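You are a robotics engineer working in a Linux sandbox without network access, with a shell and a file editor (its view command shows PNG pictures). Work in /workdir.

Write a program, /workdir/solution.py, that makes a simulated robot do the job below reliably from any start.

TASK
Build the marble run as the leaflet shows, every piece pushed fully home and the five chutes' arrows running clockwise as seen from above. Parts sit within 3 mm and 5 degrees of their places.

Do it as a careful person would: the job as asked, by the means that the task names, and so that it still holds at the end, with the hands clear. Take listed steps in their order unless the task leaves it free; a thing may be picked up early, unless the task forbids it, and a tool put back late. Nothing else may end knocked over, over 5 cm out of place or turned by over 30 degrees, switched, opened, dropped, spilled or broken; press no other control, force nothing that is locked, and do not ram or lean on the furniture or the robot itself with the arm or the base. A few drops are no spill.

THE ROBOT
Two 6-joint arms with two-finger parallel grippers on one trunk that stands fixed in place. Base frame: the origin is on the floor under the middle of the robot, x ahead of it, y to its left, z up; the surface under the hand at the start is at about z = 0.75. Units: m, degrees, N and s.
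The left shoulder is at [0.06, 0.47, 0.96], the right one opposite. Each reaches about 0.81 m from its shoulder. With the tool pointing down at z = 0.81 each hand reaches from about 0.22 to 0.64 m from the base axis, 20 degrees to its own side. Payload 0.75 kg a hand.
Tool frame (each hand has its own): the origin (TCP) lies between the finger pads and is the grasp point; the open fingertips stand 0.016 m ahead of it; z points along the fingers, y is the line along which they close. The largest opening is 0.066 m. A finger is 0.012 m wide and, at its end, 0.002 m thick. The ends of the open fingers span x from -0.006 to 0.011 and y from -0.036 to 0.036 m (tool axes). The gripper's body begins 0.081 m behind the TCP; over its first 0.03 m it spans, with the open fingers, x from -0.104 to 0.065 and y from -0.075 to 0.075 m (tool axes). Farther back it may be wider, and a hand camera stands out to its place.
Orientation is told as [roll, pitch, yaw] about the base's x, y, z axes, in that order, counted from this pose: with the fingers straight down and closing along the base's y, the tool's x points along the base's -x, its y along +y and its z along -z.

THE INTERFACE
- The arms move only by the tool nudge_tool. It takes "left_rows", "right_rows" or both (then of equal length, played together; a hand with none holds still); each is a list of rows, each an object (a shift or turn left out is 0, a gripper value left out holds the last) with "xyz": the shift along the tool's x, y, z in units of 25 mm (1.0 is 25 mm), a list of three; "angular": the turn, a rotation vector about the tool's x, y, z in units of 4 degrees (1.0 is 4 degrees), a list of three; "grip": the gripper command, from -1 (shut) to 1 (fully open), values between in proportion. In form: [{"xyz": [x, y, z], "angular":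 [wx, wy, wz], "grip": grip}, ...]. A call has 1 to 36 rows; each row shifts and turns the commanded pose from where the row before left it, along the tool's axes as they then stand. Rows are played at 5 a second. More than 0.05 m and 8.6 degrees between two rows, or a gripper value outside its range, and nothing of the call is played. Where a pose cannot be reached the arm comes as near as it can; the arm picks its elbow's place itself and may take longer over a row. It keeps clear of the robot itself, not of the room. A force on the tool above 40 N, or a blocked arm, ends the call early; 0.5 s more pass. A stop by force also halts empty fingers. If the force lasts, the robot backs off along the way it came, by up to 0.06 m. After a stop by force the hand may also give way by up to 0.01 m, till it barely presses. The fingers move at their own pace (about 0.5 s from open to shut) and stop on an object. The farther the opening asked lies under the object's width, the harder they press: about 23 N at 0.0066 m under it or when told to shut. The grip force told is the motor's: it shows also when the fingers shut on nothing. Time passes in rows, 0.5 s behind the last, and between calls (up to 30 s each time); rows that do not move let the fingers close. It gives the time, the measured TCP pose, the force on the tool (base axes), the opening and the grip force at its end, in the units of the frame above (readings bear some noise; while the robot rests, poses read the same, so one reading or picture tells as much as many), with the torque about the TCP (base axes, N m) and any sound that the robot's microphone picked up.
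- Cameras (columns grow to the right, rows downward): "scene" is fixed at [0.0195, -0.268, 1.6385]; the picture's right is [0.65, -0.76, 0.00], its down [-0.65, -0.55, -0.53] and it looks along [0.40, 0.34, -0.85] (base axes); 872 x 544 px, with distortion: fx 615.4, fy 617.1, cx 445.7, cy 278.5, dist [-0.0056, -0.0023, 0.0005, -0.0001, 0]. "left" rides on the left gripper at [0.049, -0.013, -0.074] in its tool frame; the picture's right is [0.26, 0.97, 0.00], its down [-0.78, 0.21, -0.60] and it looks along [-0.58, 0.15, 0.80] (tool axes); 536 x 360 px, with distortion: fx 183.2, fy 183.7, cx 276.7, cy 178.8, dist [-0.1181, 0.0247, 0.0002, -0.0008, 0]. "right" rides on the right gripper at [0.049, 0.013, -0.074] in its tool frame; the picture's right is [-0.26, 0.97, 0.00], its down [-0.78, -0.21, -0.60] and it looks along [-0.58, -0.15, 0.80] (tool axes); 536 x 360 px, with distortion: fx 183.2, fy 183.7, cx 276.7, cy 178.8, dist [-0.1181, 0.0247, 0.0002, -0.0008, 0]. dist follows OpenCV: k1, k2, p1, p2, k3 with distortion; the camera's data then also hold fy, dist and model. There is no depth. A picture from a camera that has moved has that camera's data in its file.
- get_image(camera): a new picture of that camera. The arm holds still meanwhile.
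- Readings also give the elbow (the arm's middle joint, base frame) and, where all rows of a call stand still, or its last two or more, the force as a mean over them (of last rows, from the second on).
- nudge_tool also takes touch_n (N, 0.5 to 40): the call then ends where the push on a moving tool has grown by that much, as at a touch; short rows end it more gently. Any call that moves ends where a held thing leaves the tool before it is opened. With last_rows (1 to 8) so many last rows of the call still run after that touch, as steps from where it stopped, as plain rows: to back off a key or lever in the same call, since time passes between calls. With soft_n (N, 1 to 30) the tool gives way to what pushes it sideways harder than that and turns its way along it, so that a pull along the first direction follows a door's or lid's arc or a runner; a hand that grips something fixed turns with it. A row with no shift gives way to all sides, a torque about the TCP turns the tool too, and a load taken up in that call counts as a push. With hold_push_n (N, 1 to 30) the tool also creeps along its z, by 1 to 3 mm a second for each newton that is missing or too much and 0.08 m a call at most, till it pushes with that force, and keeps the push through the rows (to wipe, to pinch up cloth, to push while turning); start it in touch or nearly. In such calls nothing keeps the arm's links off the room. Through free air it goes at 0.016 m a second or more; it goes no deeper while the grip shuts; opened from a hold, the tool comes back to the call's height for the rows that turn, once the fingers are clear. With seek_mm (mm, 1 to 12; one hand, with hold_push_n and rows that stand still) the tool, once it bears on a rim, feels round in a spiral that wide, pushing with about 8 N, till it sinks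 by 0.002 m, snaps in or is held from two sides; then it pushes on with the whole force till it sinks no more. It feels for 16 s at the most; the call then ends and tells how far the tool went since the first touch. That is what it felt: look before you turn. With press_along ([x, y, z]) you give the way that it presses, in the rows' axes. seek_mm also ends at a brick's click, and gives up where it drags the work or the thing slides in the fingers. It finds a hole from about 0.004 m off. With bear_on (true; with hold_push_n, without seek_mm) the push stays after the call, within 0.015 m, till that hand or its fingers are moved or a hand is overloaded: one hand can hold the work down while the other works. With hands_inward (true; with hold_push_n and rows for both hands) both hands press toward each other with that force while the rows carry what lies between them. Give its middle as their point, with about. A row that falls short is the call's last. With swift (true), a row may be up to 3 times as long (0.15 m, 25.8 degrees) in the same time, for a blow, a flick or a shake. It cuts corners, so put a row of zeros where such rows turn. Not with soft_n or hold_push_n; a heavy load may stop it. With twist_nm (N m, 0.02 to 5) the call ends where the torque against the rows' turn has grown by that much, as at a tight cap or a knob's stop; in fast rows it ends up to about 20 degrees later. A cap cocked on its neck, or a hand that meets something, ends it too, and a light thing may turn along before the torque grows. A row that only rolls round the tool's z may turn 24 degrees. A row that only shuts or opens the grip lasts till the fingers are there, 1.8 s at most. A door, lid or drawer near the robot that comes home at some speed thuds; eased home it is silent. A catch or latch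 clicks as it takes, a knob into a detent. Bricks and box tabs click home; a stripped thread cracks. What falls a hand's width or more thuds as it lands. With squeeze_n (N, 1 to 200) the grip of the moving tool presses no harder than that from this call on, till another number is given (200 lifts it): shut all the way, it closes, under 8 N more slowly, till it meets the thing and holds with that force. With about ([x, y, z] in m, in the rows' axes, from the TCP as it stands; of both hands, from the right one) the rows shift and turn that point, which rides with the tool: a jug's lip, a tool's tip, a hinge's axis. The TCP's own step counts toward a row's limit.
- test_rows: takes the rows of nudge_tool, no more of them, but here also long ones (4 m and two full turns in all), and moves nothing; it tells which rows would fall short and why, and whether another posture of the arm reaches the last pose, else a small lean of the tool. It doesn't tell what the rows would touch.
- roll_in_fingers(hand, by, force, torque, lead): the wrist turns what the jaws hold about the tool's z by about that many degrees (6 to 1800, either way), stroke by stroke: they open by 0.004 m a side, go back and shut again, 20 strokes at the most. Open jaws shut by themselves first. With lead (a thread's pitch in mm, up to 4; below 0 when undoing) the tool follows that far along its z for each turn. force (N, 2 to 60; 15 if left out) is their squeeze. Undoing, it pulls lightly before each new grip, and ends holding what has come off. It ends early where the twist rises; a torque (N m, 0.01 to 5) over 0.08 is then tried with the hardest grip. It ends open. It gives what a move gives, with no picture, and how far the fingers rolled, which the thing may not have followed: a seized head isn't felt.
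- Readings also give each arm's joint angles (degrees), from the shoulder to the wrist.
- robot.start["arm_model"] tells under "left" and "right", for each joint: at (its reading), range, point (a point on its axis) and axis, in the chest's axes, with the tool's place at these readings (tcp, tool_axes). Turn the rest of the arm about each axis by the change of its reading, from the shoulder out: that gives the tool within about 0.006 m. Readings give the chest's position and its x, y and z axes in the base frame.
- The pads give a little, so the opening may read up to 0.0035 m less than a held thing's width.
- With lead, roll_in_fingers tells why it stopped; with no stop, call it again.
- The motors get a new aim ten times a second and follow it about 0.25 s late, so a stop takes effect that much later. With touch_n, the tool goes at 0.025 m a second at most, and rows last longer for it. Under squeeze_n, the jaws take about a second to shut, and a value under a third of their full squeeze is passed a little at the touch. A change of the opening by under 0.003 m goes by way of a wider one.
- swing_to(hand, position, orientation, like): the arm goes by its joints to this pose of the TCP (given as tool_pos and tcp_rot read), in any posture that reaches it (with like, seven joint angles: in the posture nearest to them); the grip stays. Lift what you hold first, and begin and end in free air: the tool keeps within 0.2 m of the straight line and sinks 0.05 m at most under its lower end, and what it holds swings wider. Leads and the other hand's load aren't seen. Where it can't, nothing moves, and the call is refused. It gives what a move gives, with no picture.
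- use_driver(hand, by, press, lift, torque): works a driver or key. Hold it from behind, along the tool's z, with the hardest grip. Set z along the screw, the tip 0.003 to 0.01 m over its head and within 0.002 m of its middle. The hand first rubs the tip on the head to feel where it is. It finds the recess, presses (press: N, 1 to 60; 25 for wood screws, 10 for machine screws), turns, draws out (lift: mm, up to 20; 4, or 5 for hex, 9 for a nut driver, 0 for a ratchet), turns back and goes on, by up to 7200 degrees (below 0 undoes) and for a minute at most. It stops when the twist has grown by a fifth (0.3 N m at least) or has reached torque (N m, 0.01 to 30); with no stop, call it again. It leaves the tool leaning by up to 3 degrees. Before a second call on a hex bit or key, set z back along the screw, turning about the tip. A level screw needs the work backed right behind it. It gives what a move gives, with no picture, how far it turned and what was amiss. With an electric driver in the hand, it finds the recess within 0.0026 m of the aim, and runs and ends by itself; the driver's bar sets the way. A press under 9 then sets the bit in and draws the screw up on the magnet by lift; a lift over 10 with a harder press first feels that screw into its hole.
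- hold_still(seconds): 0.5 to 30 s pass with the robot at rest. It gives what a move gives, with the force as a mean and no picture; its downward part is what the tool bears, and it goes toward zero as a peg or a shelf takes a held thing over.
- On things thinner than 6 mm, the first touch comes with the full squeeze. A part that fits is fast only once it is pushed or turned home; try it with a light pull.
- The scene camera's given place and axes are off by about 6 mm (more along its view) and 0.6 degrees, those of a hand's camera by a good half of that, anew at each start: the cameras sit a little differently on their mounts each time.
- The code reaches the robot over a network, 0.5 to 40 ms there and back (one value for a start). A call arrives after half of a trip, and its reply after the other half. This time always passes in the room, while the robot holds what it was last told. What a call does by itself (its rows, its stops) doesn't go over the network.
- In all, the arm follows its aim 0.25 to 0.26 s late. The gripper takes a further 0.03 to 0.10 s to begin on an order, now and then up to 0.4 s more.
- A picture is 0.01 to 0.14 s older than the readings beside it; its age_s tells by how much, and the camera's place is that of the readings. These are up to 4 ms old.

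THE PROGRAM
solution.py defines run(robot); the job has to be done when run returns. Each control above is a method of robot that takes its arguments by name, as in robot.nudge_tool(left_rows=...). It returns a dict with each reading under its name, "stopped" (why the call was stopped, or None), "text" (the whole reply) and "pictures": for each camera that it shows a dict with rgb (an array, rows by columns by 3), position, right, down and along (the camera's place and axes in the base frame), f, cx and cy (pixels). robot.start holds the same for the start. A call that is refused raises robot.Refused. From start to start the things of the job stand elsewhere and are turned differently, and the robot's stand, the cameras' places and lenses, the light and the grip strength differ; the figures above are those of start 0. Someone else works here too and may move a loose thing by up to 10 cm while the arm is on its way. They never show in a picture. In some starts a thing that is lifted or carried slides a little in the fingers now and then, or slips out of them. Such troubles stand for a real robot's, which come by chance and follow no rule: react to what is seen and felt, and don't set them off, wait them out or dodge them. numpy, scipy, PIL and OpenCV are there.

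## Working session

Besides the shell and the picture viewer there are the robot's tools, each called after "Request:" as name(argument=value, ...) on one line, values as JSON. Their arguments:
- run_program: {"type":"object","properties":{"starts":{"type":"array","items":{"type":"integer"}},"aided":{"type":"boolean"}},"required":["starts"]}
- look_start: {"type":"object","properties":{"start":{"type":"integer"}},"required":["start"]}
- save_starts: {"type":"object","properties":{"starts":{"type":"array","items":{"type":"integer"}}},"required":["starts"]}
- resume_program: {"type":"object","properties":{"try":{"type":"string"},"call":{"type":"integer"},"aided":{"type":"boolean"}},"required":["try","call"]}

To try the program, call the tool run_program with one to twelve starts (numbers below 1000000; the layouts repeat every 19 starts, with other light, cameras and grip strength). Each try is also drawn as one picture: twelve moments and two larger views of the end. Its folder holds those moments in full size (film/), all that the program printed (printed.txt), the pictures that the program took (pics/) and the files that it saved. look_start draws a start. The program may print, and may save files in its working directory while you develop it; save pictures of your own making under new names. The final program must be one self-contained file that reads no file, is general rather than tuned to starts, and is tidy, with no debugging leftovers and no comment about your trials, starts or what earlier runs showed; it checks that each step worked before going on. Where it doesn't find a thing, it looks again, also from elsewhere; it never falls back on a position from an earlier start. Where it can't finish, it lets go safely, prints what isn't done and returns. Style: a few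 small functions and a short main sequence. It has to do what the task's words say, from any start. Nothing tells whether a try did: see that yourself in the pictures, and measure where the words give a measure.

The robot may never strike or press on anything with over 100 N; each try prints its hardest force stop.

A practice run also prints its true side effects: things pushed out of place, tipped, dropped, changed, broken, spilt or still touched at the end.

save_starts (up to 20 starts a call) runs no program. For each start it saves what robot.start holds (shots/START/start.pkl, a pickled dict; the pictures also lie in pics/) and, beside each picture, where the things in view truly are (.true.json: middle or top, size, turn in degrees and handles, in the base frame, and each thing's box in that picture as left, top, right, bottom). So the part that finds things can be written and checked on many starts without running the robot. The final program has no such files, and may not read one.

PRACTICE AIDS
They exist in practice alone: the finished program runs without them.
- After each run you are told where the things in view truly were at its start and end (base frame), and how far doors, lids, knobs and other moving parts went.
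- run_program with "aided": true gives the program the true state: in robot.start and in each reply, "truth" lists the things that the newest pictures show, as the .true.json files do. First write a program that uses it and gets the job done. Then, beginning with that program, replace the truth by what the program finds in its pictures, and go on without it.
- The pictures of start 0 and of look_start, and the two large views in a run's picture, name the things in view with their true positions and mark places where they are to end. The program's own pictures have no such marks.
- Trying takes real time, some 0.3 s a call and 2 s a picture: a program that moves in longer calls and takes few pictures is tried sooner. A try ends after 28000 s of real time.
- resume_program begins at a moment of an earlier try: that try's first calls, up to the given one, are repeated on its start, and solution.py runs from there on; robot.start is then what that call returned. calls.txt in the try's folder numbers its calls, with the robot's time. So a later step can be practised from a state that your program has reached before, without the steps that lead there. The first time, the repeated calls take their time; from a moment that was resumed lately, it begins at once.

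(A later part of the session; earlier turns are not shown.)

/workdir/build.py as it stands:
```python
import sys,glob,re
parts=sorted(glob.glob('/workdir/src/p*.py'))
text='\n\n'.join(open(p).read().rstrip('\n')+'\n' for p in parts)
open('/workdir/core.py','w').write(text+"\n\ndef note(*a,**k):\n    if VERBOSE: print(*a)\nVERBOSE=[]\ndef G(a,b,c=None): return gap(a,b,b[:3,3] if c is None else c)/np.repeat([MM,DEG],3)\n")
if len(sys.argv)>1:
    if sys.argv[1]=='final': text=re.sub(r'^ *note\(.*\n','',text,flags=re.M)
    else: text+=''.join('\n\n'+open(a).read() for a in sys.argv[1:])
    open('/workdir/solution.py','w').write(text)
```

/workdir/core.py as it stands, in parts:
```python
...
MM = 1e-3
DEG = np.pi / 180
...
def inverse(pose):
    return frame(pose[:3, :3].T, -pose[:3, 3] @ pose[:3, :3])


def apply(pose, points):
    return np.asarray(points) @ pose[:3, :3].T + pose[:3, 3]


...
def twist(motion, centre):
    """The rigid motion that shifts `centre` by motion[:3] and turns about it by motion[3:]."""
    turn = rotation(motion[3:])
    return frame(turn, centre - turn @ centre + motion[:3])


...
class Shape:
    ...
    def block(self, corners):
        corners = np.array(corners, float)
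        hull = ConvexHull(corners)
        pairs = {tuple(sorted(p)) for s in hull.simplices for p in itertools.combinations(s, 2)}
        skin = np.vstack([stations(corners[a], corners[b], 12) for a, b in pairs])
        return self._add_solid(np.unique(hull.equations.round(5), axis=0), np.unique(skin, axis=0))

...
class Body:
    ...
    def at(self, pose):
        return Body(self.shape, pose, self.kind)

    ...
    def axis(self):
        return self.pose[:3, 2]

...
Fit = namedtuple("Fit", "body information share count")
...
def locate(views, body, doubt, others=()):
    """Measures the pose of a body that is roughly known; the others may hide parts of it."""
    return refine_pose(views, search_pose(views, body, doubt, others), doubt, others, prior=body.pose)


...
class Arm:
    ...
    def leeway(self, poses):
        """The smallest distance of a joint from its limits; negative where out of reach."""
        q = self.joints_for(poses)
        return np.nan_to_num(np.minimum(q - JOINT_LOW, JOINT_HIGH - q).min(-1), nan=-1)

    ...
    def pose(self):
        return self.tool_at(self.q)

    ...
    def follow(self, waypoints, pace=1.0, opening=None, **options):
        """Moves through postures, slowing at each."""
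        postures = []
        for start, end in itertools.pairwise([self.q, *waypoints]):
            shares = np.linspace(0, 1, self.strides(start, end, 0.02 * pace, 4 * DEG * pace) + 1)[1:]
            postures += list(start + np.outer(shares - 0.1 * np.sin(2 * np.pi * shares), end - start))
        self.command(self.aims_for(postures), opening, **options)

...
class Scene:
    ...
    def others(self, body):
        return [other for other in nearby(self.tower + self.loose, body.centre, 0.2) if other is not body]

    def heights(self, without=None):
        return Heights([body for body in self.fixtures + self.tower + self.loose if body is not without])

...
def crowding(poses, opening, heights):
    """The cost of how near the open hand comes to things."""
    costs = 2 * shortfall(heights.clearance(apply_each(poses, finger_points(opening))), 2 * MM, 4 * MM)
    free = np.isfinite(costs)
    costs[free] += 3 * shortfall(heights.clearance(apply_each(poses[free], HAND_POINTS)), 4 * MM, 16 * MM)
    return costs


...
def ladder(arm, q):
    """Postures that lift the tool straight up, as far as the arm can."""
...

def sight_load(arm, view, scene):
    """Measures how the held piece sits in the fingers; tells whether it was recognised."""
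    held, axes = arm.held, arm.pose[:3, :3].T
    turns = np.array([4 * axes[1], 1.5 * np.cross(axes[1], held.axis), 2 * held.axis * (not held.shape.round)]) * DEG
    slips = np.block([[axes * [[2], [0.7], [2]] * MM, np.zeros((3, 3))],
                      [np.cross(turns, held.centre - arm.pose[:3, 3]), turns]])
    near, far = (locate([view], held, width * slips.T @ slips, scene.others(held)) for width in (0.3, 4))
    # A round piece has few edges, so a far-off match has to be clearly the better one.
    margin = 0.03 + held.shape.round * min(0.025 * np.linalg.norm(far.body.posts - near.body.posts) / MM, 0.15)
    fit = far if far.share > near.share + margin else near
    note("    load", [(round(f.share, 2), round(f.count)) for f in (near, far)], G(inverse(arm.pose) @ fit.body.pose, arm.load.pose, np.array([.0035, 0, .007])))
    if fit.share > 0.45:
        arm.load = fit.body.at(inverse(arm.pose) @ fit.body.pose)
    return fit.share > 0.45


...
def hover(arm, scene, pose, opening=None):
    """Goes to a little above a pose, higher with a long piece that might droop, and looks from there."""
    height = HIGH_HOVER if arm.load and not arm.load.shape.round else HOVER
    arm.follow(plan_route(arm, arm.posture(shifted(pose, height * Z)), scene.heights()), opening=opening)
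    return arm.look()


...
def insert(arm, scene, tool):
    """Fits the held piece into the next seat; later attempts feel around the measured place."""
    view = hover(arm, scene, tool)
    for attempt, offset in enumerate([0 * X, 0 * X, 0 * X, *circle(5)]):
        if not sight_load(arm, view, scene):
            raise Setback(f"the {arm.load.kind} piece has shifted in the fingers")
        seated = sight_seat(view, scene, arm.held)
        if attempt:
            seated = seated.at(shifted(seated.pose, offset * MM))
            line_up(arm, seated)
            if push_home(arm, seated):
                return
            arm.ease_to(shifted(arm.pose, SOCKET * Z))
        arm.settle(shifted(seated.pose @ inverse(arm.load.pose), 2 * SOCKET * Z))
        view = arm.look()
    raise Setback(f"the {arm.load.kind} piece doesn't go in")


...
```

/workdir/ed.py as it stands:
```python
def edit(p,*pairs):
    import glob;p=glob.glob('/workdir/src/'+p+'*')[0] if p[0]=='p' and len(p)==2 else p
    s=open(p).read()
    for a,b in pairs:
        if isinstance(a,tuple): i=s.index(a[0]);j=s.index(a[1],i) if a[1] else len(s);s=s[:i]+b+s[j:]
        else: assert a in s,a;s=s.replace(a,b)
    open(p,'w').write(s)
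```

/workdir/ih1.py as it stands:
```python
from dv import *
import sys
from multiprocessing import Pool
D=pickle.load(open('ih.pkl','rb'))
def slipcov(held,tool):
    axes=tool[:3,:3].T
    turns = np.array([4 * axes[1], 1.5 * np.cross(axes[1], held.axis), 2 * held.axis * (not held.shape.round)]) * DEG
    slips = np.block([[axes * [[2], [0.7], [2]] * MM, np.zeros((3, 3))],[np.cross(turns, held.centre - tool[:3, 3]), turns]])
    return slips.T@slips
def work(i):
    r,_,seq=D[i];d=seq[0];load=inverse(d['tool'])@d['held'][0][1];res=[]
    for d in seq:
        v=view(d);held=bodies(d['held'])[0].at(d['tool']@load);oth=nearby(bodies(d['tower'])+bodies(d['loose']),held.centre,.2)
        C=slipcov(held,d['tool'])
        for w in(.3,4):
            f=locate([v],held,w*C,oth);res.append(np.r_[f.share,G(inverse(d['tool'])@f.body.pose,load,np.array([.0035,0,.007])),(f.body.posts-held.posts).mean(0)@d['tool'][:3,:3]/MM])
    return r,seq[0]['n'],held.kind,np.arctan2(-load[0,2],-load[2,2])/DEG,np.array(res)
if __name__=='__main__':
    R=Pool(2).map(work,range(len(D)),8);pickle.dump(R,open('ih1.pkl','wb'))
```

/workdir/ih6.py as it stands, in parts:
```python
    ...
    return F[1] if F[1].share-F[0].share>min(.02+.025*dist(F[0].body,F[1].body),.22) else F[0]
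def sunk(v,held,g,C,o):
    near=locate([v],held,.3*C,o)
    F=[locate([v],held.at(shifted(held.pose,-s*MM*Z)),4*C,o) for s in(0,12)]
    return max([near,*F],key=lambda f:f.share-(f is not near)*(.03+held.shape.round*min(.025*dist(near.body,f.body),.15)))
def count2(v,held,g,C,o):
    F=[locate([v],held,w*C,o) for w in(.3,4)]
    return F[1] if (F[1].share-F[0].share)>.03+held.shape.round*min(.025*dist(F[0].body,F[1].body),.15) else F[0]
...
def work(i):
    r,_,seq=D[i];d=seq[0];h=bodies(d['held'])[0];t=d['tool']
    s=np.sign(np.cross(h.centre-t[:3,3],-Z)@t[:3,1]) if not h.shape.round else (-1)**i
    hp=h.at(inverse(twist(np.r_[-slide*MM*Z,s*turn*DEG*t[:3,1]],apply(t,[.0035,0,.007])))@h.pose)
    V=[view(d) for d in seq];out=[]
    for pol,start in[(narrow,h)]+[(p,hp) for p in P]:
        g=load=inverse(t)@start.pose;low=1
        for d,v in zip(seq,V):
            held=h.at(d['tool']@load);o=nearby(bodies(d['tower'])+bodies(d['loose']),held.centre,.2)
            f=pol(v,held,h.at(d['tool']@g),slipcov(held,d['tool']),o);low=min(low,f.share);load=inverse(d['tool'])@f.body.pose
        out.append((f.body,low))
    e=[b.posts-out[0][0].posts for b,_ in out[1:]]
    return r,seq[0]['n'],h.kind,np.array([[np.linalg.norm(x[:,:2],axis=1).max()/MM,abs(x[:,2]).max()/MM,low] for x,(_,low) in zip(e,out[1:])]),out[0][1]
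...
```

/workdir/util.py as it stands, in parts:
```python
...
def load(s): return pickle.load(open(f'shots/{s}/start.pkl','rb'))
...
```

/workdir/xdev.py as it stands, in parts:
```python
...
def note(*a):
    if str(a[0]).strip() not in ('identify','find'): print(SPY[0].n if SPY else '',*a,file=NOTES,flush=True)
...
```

View /workdir/v/a.png

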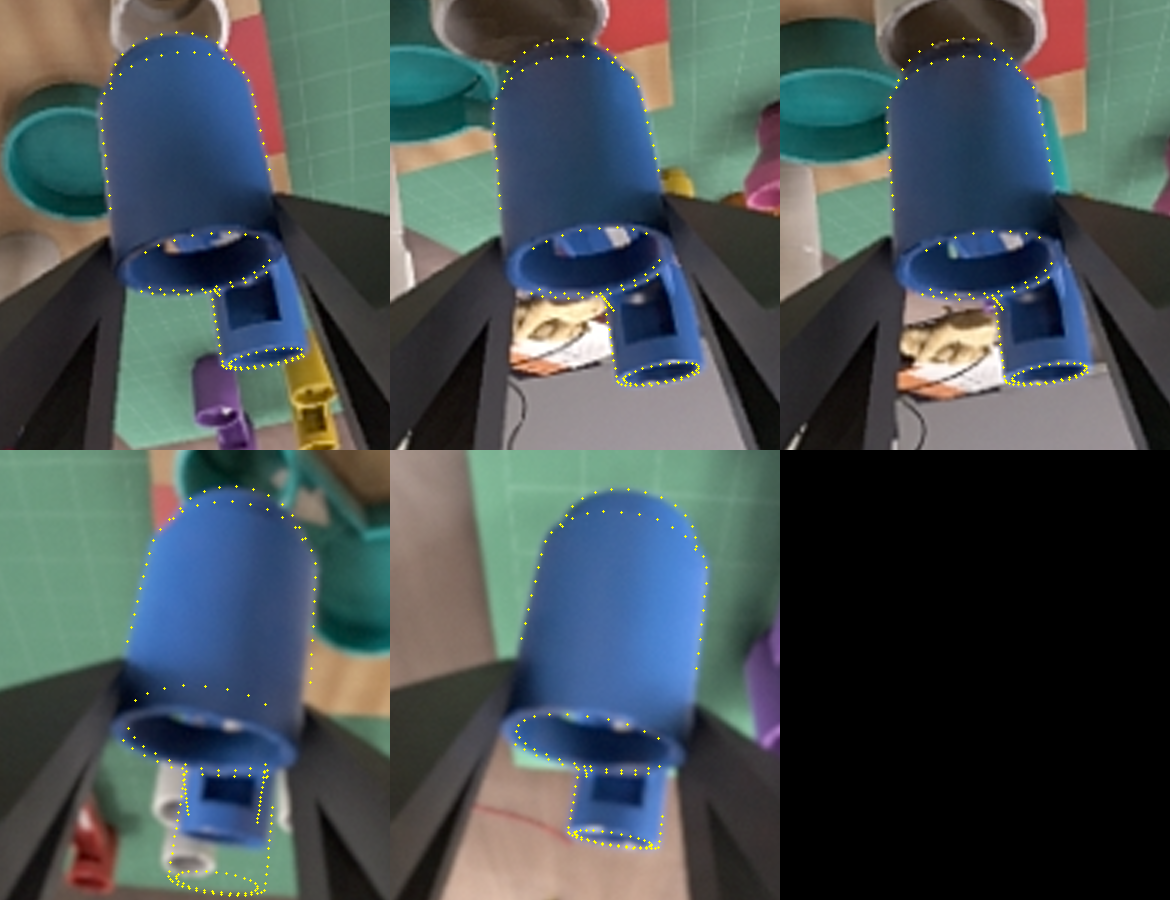

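```bash
cd /workdir && python - <<'EOF'
from ed import edit
edit('p9',(("def sight_load","    note(\"    load\""),
'''def sight_load(arm, view, scene):
    """Measures how the held piece sits in the fingers; tells whether it was recognised."""
    held, axes, tip = arm.held, arm.pose[:3, :3].T, arm.pose[:3, 3]
    turns = np.array([4 * axes[1], 1.5 * np.cross(axes[1], held.axis), 2 * held.axis * (not held.shape.round)]) * DEG
    slips = np.block([[axes * [[2], [0.7], [2]] * MM, np.zeros((3, 3))], [np.cross(turns, held.centre - tip), turns]])
    sag = twist(np.r_[-12 * MM * Z, 4 * axes[1] * (axes[1] @ np.cross(Z, held.centre - tip))], tip)
    near, *wide = (locate([view], body, width * slips.T @ slips, scene.others(held))
                   for body, width in ((held, 0.3), (held, 4), (held.at(sag @ held.pose), 4)))
    far = max(wide, key=lambda fit: fit.share)
    # A round piece has few edges, so a far-off match has to be clearly the better one.
    margin = 0.03 + held.shape.round * min(0.025 * np.linalg.norm(far.body.posts - near.body.posts) / MM, 0.15)
    fit = far if far.share > near.share + margin else near
'''),
('''    """Fits the held piece into the next seat; later attempts feel around the measured place."""
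    view = hover(arm, scene, tool)
''','''    """Fits the held piece into the next seat unless it has slid far; later attempts feel around the place."""
    view, grip = hover(arm, scene, tool), inverse(arm.load.pose)
'''),
("        if not sight_load(arm, view, scene):\n","        if not sight_load(arm, view, scene) or np.linalg.norm((arm.load.pose @ grip)[:3, 3]) > 10 * MM:\n"))
edit('ih6.py',(("def sunk(","def count2"),'''class A: pass
def sunk(v,held,g,C,o):
    a=A();a.held=held;a.pose=v.tool;a.load=held.at(inverse(a.pose)@held.pose);a.others=lambda b:o
    ok=sight_load(a,v,a);return Fit(held.at(a.pose@a.load.pose),0,float(ok),0)
'''),("V=[view(d) for d in seq];out=[]","V=[view(d) for d in seq];out=[]\n    for d,v in zip(seq,V): v.tool=d['tool']"),
("s=np.sign(np.cross(h.centre-t[:3,3],-Z)@t[:3,1]) if not h.shape.round else (-1)**i","s=np.cross(h.centre-t[:3,3],-Z)@t[:3,1]/.05+.3*(-1)**i"))
EOF
cat > x8.py <<'EOF'
_pick=pick_up;DONE=set()
def pick_up(move,scene):
    k=move.piece.kind
    if not move.final or k in DONE or k not in('blue','yellow','orange','tube') or (k=='tube' and len(scene.built)<9) or move.piece.axis[2]<.9 or apply(move.grip,[.0035,0,.007])[2]>.03: return _pick(move,scene)
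    DONE.add(k);g=move.grip;pad=apply(g,[.0035,0,.007]);y=g[:3,1]
    g2=twist(np.r_[14*MM*Z,-5*y*(y@np.cross(Z,move.piece.shape.middle-pad))],pad)@g
    if move.arm.leeway(move.piece.pose@g2)<5*DEG or not np.isfinite(crowding((move.piece.pose@g2)[None],move.opening,scene.heights(without=move.piece))[0]): return _pick(move,scene)
    note('RIM GRIP',k);_pick(move._replace(grip=g2),scene);a=move.arm
    a.follow(ladder(a,a.q)[:4]);a.load=a.load.at(inverse(g)@g2@a.load.pose)
EOF
python build.py xdev.py x8.py; for a in "0 0" "8 0" "16 18"; do echo "== $a"; OMP_NUM_THREADS=1 python ih6.py $a; done
```

```text
== 0 0
tube   426 | count2 refused  0 lat>2  1 lat>4  0 z>3  0 | sunk refused  0 lat>2  1 lat>4  0 z>3  0
dish    43 | count2 refused  0 lat>2  0 lat>4  0 z>3  0 | sunk refused  0 lat>2  0 lat>4  0 z>3  0
chute  210 | count2 refused  0 lat>2  1 lat>4  0 z>3  0 | sunk refused  0 lat>2  1 lat>4  0 z>3  0
funnel  41 | count2 refused  0 lat>2  0 lat>4  0 z>3  0 | sunk refused  0 lat>2  0 lat>4  0 z>3  0
spire   45 | count2 refused  0 lat>2  0 lat>4  0 z>3  0 | sunk refused  0 lat>2  0 lat>4  0 z>3  0
021_start191 433 orange 0.63 [[3.55, 0.09, 0.68], [3.55, 0.09, 1.0]]
023_start205 304 yellow 0.77 [[0.0, 0.0, 0.77], [0.19, 2.57, 1.0]]
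023_start205 382 tube 0.62 [[2.71, 0.84, 0.62], [2.71, 0.84, 1.0]]
== 8 0
tube   164 | count2 refused  2 lat>2  6 lat>4  4 z>3 12 | sunk refused  0 lat>2  4 lat>4  3 z>3  8
dish    17 | count2 refused  0 lat>2  0 lat>4  0 z>3  0 | sunk refused  0 lat>2  0 lat>4  0 z>3  0
chute   86 | count2 refused  0 lat>2  1 lat>4  1 z>3  1 | sunk refused  0 lat>2  1 lat>4  1 z>3  1
funnel  13 | count2 refused  0 lat>2  0 lat>4  0 z>3  0 | sunk refused  0 lat>2  0 lat>4  0 z>3  0
spire   20 | count2 refused  0 lat>2  1 lat>4  0 z>3  1 | sunk refused  0 lat>2  1 lat>4  0 z>3  1
== 16 18
tube   164 | count2 refused 15 lat>2 20 lat>4 11 z>3 26 | sunk refused  1 lat>2  4 lat>4  2 z>3 10
dish    17 | count2 refused  6 lat>2  0 lat>4  0 z>3  0 | sunk refused  0 lat>2  0 lat>4  0 z>3  0
chute   86 | count2 refused 50 lat>2  5 lat>4  5 z>3  4 | sunk refused  0 lat>2  1 lat>4  0 z>3  0
funnel  13 | count2 refused  2 lat>2  1 lat>4  1 z>3  0 | sunk refused  0 lat>2  0 lat>4  0 z>3  0
spire   20 | count2 refused  0 lat>2  0 lat>4  0 z>3  0 | sunk refused  0 lat>2  0 lat>4  0 z>3  0
```

Request:
run_program(starts=[321,334,3,10], aided=true)

```text
start 321: the program ran to its end; ended at 912 s after 532 calls; force stops 0; side effects: none; picture: runs/027_start321/film.png
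truly, at the start (base frame, m): finish dish middle [0.361, -0.014, 0.778], turned 61.0 degrees; blue chute middle [0.58, 0.235, 0.778], turned -88.0 degrees; red chute middle [0.375, -0.205, 0.778], turned 93.0 degrees; yellow chute middle [0.45, 0.235, 0.778], turned 88.0 degrees; purple chute middle [0.515, 0.24, 0.778], turned -92.0 degrees; orange chute middle [0.346, 0.272, 0.775], turned -6.0 degrees; column tube middle [0.58, -0.15, 0.778], turned -90.0 degrees; column tube middle [0.58, -0.213, 0.778], turned -90.0 degrees; column tube middle [0.58, -0.276, 0.778], turned -90.0 degrees; column tube middle [0.313, -0.173, 0.772], turned -136.0 degrees; column tube middle [0.299, -0.243, 0.772], turned 109.0 degrees; column tube middle [0.529, -0.221, 0.778], turned 132.0 degrees; column tube middle [0.448, -0.15, 0.778], turned -90.0 degrees; column tube middle [0.506, -0.297, 0.778], turned 147.0 degrees; column tube middle [0.661, 0.218, 0.772], turned 62.0 degrees; column tube middle [0.459, 0.124, 0.778], turned 144.0 degrees
truly, at the end (base frame, m): finish dish middle [0.498, 0.001, 0.786], turned -44.0 degrees; blue chute middle [0.468, -0.021, 0.822], turned 90.0 degrees; red chute middle [0.519, -0.07, 0.857], turned -180.0 degrees; yellow chute middle [0.568, -0.02, 0.893], turned -90.0 degrees; purple chute middle [0.519, 0.029, 0.929], turned 1.0 degrees; orange chute middle [0.469, -0.022, 0.965], turned 90.0 degrees; column tube middle [0.468, -0.071, 0.929], turned -147.0 degrees; column tube middle [0.469, 0.029, 0.893], turned -77.0 degrees; column tube middle [0.57, -0.07, 0.786], turned -125.0 degrees; column tube middle [0.468, 0.029, 0.857], turned -152.0 degrees; column tube middle [0.469, -0.071, 0.786], turned -43.0 degrees; column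 tube middle [0.569, -0.07, 0.822], turned 100.0 degrees; column tube middle [0.468, -0.071, 0.893], turned 142.0 degrees; column tube middle [0.568, 0.03, 0.822], turned 92.0 degrees; column tube middle [0.569, 0.03, 0.786], turned -145.0 degrees; marble funnel middle [0.468, -0.072, 1.001], turned 12.0 degrees
Trying again: the blue piece has shifted in the fingers.
Trying again: the red piece isn't where it was.
Trying again: the tube piece has shifted in the fingers.
The marble run is built.
calls 532 cpu 40

start 334: the program ran to its end; ended at 1064 s after 573 calls; force stops 0; side effects: none; picture: runs/027_start334/film.png
truly, at the start (base frame, m): finish dish middle [0.284, 0.011, 0.776], turned 65.0 degrees; blue chute middle [0.53, 0.285, 0.778], turned -88.0 degrees; red chute middle [0.325, -0.155, 0.778], turned 93.0 degrees; yellow chute middle [0.4, 0.285, 0.778], turned 88.0 degrees; purple chute middle [0.471, 0.241, 0.778], turned 92.0 degrees; orange chute middle [0.256, 0.251, 0.772], turned -95.0 degrees; column tube middle [0.53, -0.1, 0.778], turned -90.0 degrees; column tube middle [0.522, -0.176, 0.778], turned -121.0 degrees; column tube middle [0.53, -0.226, 0.778], turned -90.0 degrees; column tube middle [0.464, -0.1, 0.778], turned -90.0 degrees; column tube middle [0.264, -0.228, 0.774], turned 177.0 degrees; column tube middle [0.475, -0.253, 0.778], turned -7.0 degrees; column tube middle [0.398, -0.1, 0.778], turned -90.0 degrees; column tube middle [0.398, -0.163, 0.778], turned -90.0 degrees; column tube middle [0.559, 0.151, 0.778], turned 56.0 degrees; column tube middle [0.342, 0.366, 0.777], turned 67.0 degrees
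truly, at the end (base frame, m): finish dish middle [0.448, 0.053, 0.786], turned -45.0 degrees; blue chute middle [0.419, 0.031, 0.822], turned 90.0 degrees; red chute middle [0.469, -0.019, 0.857], turned 180.0 degrees; yellow chute middle [0.519, 0.031, 0.893], turned -90.0 degrees; purple chute middle [0.468, 0.081, 0.929], turned 0.0 degrees; orange chute middle [0.418, 0.032, 0.965], turned 91.0 degrees; column tube middle [0.419, -0.018, 0.929], turned -36.0 degrees; column tube middle [0.419, 0.081, 0.857], turned -147.0 degrees; column tube middle [0.519, -0.018, 0.822], turned -127.0 degrees; column tube middle [0.419, -0.019, 0.893], turned 161.0 degrees; column tube middle [0.519, -0.018, 0.786], turned 52.0 degrees; column tube middle [0.419, -0.018, 0.786], turned -42.0 degrees; column tube middle [0.519, 0.081, 0.857], turned -52.0 degrees; column tube middle [0.418, 0.081, 0.893], turned 70.0 degrees; column tube middle [0.519, 0.081, 0.822], turned 48.0 degrees; column tube middle [0.519, 0.081, 0.786], turned -85.0 degrees
Trying again: the blue piece has shifted in the fingers.
Trying again: the tube piece has shifted in the fingers.
Trying again: the yellow piece has shifted in the fingers.
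Trying again: the orange piece has shifted in the fingers.
The marble run is built.
calls 573 cpu 48

start 3: the program ran to its end; ended at 943 s after 552 calls; force stops 0; side effects: none; picture: runs/027_start3/film.png
truly, at the start (base frame, m): finish dish middle [0.359, -0.054, 0.778], turned -47.0 degrees; blue chute middle [0.607, 0.232, 0.775], turned -171.0 degrees; red chute middle [0.321, -0.274, 0.775], turned 110.0 degrees; yellow chute middle [0.433, 0.248, 0.778], turned -94.0 degrees; purple chute middle [0.502, 0.23, 0.778], turned 83.0 degrees; orange chute middle [0.38, 0.235, 0.778], turned -87.0 degrees; column tube middle [0.58, -0.15, 0.778], turned -90.0 degrees; column tube middle [0.58, -0.213, 0.778], turned -90.0 degrees; column tube middle [0.573, -0.317, 0.778], turned -139.0 degrees; column tube middle [0.395, -0.233, 0.778], turned 43.0 degrees; column tube middle [0.529, -0.222, 0.778], turned -67.0 degrees; column tube middle [0.514, -0.276, 0.778], turned -90.0 degrees; column tube middle [0.53, -0.166, 0.778], turned -168.0 degrees; column tube middle [0.396, -0.175, 0.778], turned -161.0 degrees; column tube middle [0.66, 0.17, 0.772], turned 94.0 degrees; column tube middle [0.472, 0.1, 0.778], turned 115.0 degrees
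truly, at the end (base frame, m): finish dish middle [0.496, 0.004, 0.786], turned -45.0 degrees; blue chute middle [0.467, -0.017, 0.822], turned 91.0 degrees; red chute middle [0.517, -0.067, 0.857], turned -180.0 degrees; yellow chute middle [0.566, -0.016, 0.893], turned -89.0 degrees; purple chute middle [0.515, 0.033, 0.929], turned 1.0 degrees; orange chute middle [0.466, -0.018, 0.965], turned 91.0 degrees; column tube middle [0.467, -0.067, 0.929], turned -127.0 degrees; column tube middle [0.567, -0.067, 0.822], turned -110.0 degrees; column tube middle [0.467, -0.068, 0.786], turned -172.0 degrees; column tube middle [0.466, 0.032, 0.857], turned 32.0 degrees; column tube middle [0.566, 0.034, 0.822], turned -85.0 degrees; column tube middle [0.567, -0.067, 0.786], turned -124.0 degrees; column tube middle [0.465, 0.032, 0.893], turned -144.0 degrees; column tube middle [0.467, -0.067, 0.893], turned -59.0 degrees; column tube middle [0.566, 0.034, 0.857], turned 72.0 degrees; column tube middle [0.566, 0.034, 0.786], turned 156.0 degrees
Trying again: the blue piece has shifted in the fingers.
Trying again: the tube piece has shifted in the fingers.
Trying again: the yellow piece has shifted in the fingers.
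Trying again: the orange piece has shifted in the fingers.
The marble run is built.
calls 552 cpu 40

start 10: the program ran to its end; ended at 848 s after 483 calls; force stops 0; side effects: none; picture: runs/027_start10/film.png
truly, at the start (base frame, m): finish dish middle [0.349, 0.091, 0.778], turned 162.0 degrees; blue chute middle [0.58, 0.385, 0.778], turned -88.0 degrees; red chute middle [0.375, -0.055, 0.778], turned 93.0 degrees; yellow chute middle [0.45, 0.385, 0.778], turned 88.0 degrees; purple chute middle [0.5, 0.393, 0.778], turned -90.0 degrees; orange chute middle [0.342, 0.351, 0.775], turned -27.0 degrees; column tube middle [0.58, 0.0, 0.778], turned -90.0 degrees; column tube middle [0.547, -0.049, 0.778], turned -93.0 degrees; column tube middle [0.58, -0.126, 0.778], turned -90.0 degrees; column tube middle [0.388, 0.168, 0.778], turned -24.0 degrees; column tube middle [0.458, -0.141, 0.778], turned -141.0 degrees; column tube middle [0.523, 0.013, 0.778], turned 168.0 degrees; column tube middle [0.315, -0.075, 0.772], turned -33.0 degrees; column tube middle [0.427, -0.081, 0.778], turned 99.0 degrees; column tube middle [0.663, 0.373, 0.772], turned 166.0 degrees; column tube middle [0.34, 0.251, 0.778], turned -171.0 degrees
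truly, at the end (base frame, m): finish dish middle [0.496, 0.153, 0.786], turned -46.0 degrees; blue chute middle [0.467, 0.132, 0.822], turned 89.0 degrees; red chute middle [0.516, 0.082, 0.857], turned -180.0 degrees; yellow chute middle [0.566, 0.132, 0.893], turned -90.0 degrees; purple chute middle [0.516, 0.182, 0.929], turned 0.0 degrees; orange chute middle [0.465, 0.133, 0.965], turned 89.0 degrees; column tube middle [0.465, 0.082, 0.929], turned -77.0 degrees; column tube middle [0.466, 0.082, 0.893], turned -63.0 degrees; column tube middle [0.467, 0.182, 0.893], turned 88.0 degrees; column tube middle [0.567, 0.182, 0.786], turned -106.0 degrees; column tube middle [0.467, 0.183, 0.857], turned -32.0 degrees; column tube middle [0.566, 0.182, 0.857], turned -165.0 degrees; column tube middle [0.567, 0.082, 0.786], turned -29.0 degrees; column tube middle [0.566, 0.083, 0.822], turned 118.0 degrees; column tube middle [0.566, 0.183, 0.822], turned 172.0 degrees; column tube middle [0.466, 0.082, 0.786], turned -33.0 degrees
Trying again: the blue piece has shifted in the fingers.
Trying again: the yellow piece isn't where it was.
The marble run is built.
calls 483 cpu 41
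```

```bash
cd /workdir && cp final_024.py solution.py; for r in runs/027*; do echo == $r; awk '/RIM GRIP/{f=1} f&&/RIM|load|SETBACK|down|missing/{print} /missing/{f=0}' $r/notes.txt | tr -s ' ' | cut -c1-120; done
```

```text
== runs/027_start10
165 RIM GRIP blue
175 load [(0.29, 126), (0.67, 129)] [ 7.1 0.5 12.5 0.3 13.9 0.5]
175 SETBACK the blue piece has shifted in the fingers
178 load [(0.76, 128), (0.76, 129)] [ 0.2 0.2 0. -0.1 0.1 -0. ]
180 down [-1.3 0.4 -0.1 -0.3 0.2 -0.1]
203 searched left missing []
== runs/027_start3
162 RIM GRIP blue
170 load [(0.29, 130), (0.72, 125)] [ 8. -0.1 10.5 0.1 15. -0.7]
170 SETBACK the blue piece has shifted in the fingers
172 load [(0.76, 125), (0.76, 126)] [-0.5 0.1 1. -0.3 -0.6 0.1]
175 down [-0.2 0.3 -0.7 0.1 0. -0.3]
198 searched left missing []
259 RIM GRIP tube
267 load [(0.2, 64), (0.83, 71)] [ 6.6 0.1 15. -0.5 -1.9 0.3]
267 SETBACK the tube piece has shifted in the fingers
269 load [(0.66, 71), (0.67, 70)] [ 0.2 0. -0.2 0.2 0. -0.1]
272 down [-0.8 -0.3 0. -0. 0.1 0.2]
295 searched right missing []
314 RIM GRIP yellow
322 load [(0.19, 102), (0.94, 98)] [12.1 -0.4 6.1 0.3 10.4 -0. ]
322 SETBACK the yellow piece has shifted in the fingers
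324 load [(0.86, 98), (0.9, 99)] [ 0.1 -0.2 0.1 -0.4 0.4 0.9]
327 down [ 0.8 1.4 0.9 0.1 -0.3 0.1]
350 searched left missing []
449 RIM GRIP orange
458 load [(0.17, 119), (0.74, 107)] [ 8.9 -0.1 10.3 0.5 14.9 0.7]
458 SETBACK the orange piece has shifted in the fingers
461 load [(0.73, 109), (0.72, 109)] [ 0.3 0.2 -0.2 -0.4 -0.2 -0.1]
464 down [-0.7 -0.5 -0.5 -0.4 0.1 0.1]
488 searched left missing []
== runs/027_start321
178 RIM GRIP blue
187 load [(0.26, 146), (0.76, 133)] [ 7.5 0.1 11.3 -0.1 14.4 -0.1]
187 SETBACK the blue piece has shifted in the fingers
190 load [(0.72, 133), (0.75, 137)] [-0.3 0.3 0.9 -0.1 -0.1 0. ]
193 down [ 0.2 -0.9 -0.1 -0.2 0. -0.1]
216 searched left missing []
301 RIM GRIP tube
309 load [(0.22, 67), (0.9, 72)] [ 6.3 0.2 12.3 -0.6 -0.5 0.3]
309 SETBACK the tube piece has shifted in the fingers
311 load [(0.9, 72), (0.9, 73)] [ 0.2 0. 0. 0.1 0.3 -0.1]
314 down [-0.2 -0.1 0.3 -0. 0. -0.2]
337 searched right missing []
== runs/027_start334
169 RIM GRIP blue
178 load [(0.29, 130), (0.64, 132)] [ 7.1 0.6 13.8 2. 12.7 -0.2]
178 SETBACK the blue piece has shifted in the fingers
181 load [(0.59, 132), (0.63, 130)] [ 0.3 -0.3 -1.8 -1.4 1. 0.9]
184 down [ 0.2 0.9 -0.1 0.1 0.1 0.2]
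207 searched left missing []
265 RIM GRIP tube
273 load [(0.27, 68), (0.87, 69)] [ 7.1 0.1 12.3 -0.4 -0.4 0.2]
273 SETBACK the tube piece has shifted in the fingers
275 load [(0.8, 69), (0.8, 69)] [ 0.2 -0. -0. 0.1 0.2 -0. ]
278 down [ 1.1 0.5 0.4 0. -0.1 0. ]
301 searched right missing []
320 RIM GRIP yellow
329 load [(0.14, 123), (0.72, 116)] [ 9.3 0.2 10.8 -0.4 15. -0.3]
329 SETBACK the yellow piece has shifted in the fingers
332 load [(0.75, 118), (0.7, 122)] [ 0.4 0.2 -0.7 -0.4 -0.3 0. ]
335 down [ 0. -0. -0.3 0. -0.1 0.1]
359 searched left missing []
460 RIM GRIP orange
469 load [(0.15, 130), (0.56, 131)] [ 7.7 0.5 13.9 -0. 13.2 0.7]
469 SETBACK the orange piece has shifted in the fingers
472 load [(0.71, 130), (0.69, 130)] [-0.4 0.2 -1.1 -0.2 0.6 -0.1]
475 down [-0.2 0.1 -0.2 -0.1 0. -0.4]
498 searched left missing []
```

```bash
cd /workdir && python build.py final; awk 'length>120' solution.py; python lint.py; grep -n "note\|G(\|open(\|truth" solution.py; python -c "import solution"; cp solution.py final_028.py; cp -r src src_028; diff final_024.py solution.py
```

```text
unused def run
1642 lines 171 functions
1421c1421
<     held, axes = arm.held, arm.pose[:3, :3].T
---
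>     held, axes, tip = arm.held, arm.pose[:3, :3].T, arm.pose[:3, 3]
1423,1425c1423,1427
<     slips = np.block([[axes * [[2], [0.7], [2]] * MM, np.zeros((3, 3))],
<                       [np.cross(turns, held.centre - arm.pose[:3, 3]), turns]])
<     near, far = (locate([view], held, width * slips.T @ slips, scene.others(held)) for width in (0.3, 4))
---
>     slips = np.block([[axes * [[2], [0.7], [2]] * MM, np.zeros((3, 3))], [np.cross(turns, held.centre - tip), turns]])
>     sag = twist(np.r_[-12 * MM * Z, 4 * axes[1] * (axes[1] @ np.cross(Z, held.centre - tip))], tip)
>     near, *wide = (locate([view], body, width * slips.T @ slips, scene.others(held))
>                    for body, width in ((held, 0.3), (held, 4), (held.at(sag @ held.pose), 4)))
>     far = max(wide, key=lambda fit: fit.share)
1547,1548c1549,1550
<     """Fits the held piece into the next seat; later attempts feel around the measured place."""
<     view = hover(arm, scene, tool)
---
>     """Fits the held piece into the next seat unless it has slid far; later attempts feel around the place."""
>     view, grip = hover(arm, scene, tool), inverse(arm.load.pose)
1550c1552
<         if not sight_load(arm, view, scene):
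---
>         if not sight_load(arm, view, scene) or np.linalg.norm((arm.load.pose @ grip)[:3, 3]) > 10 * MM:
```

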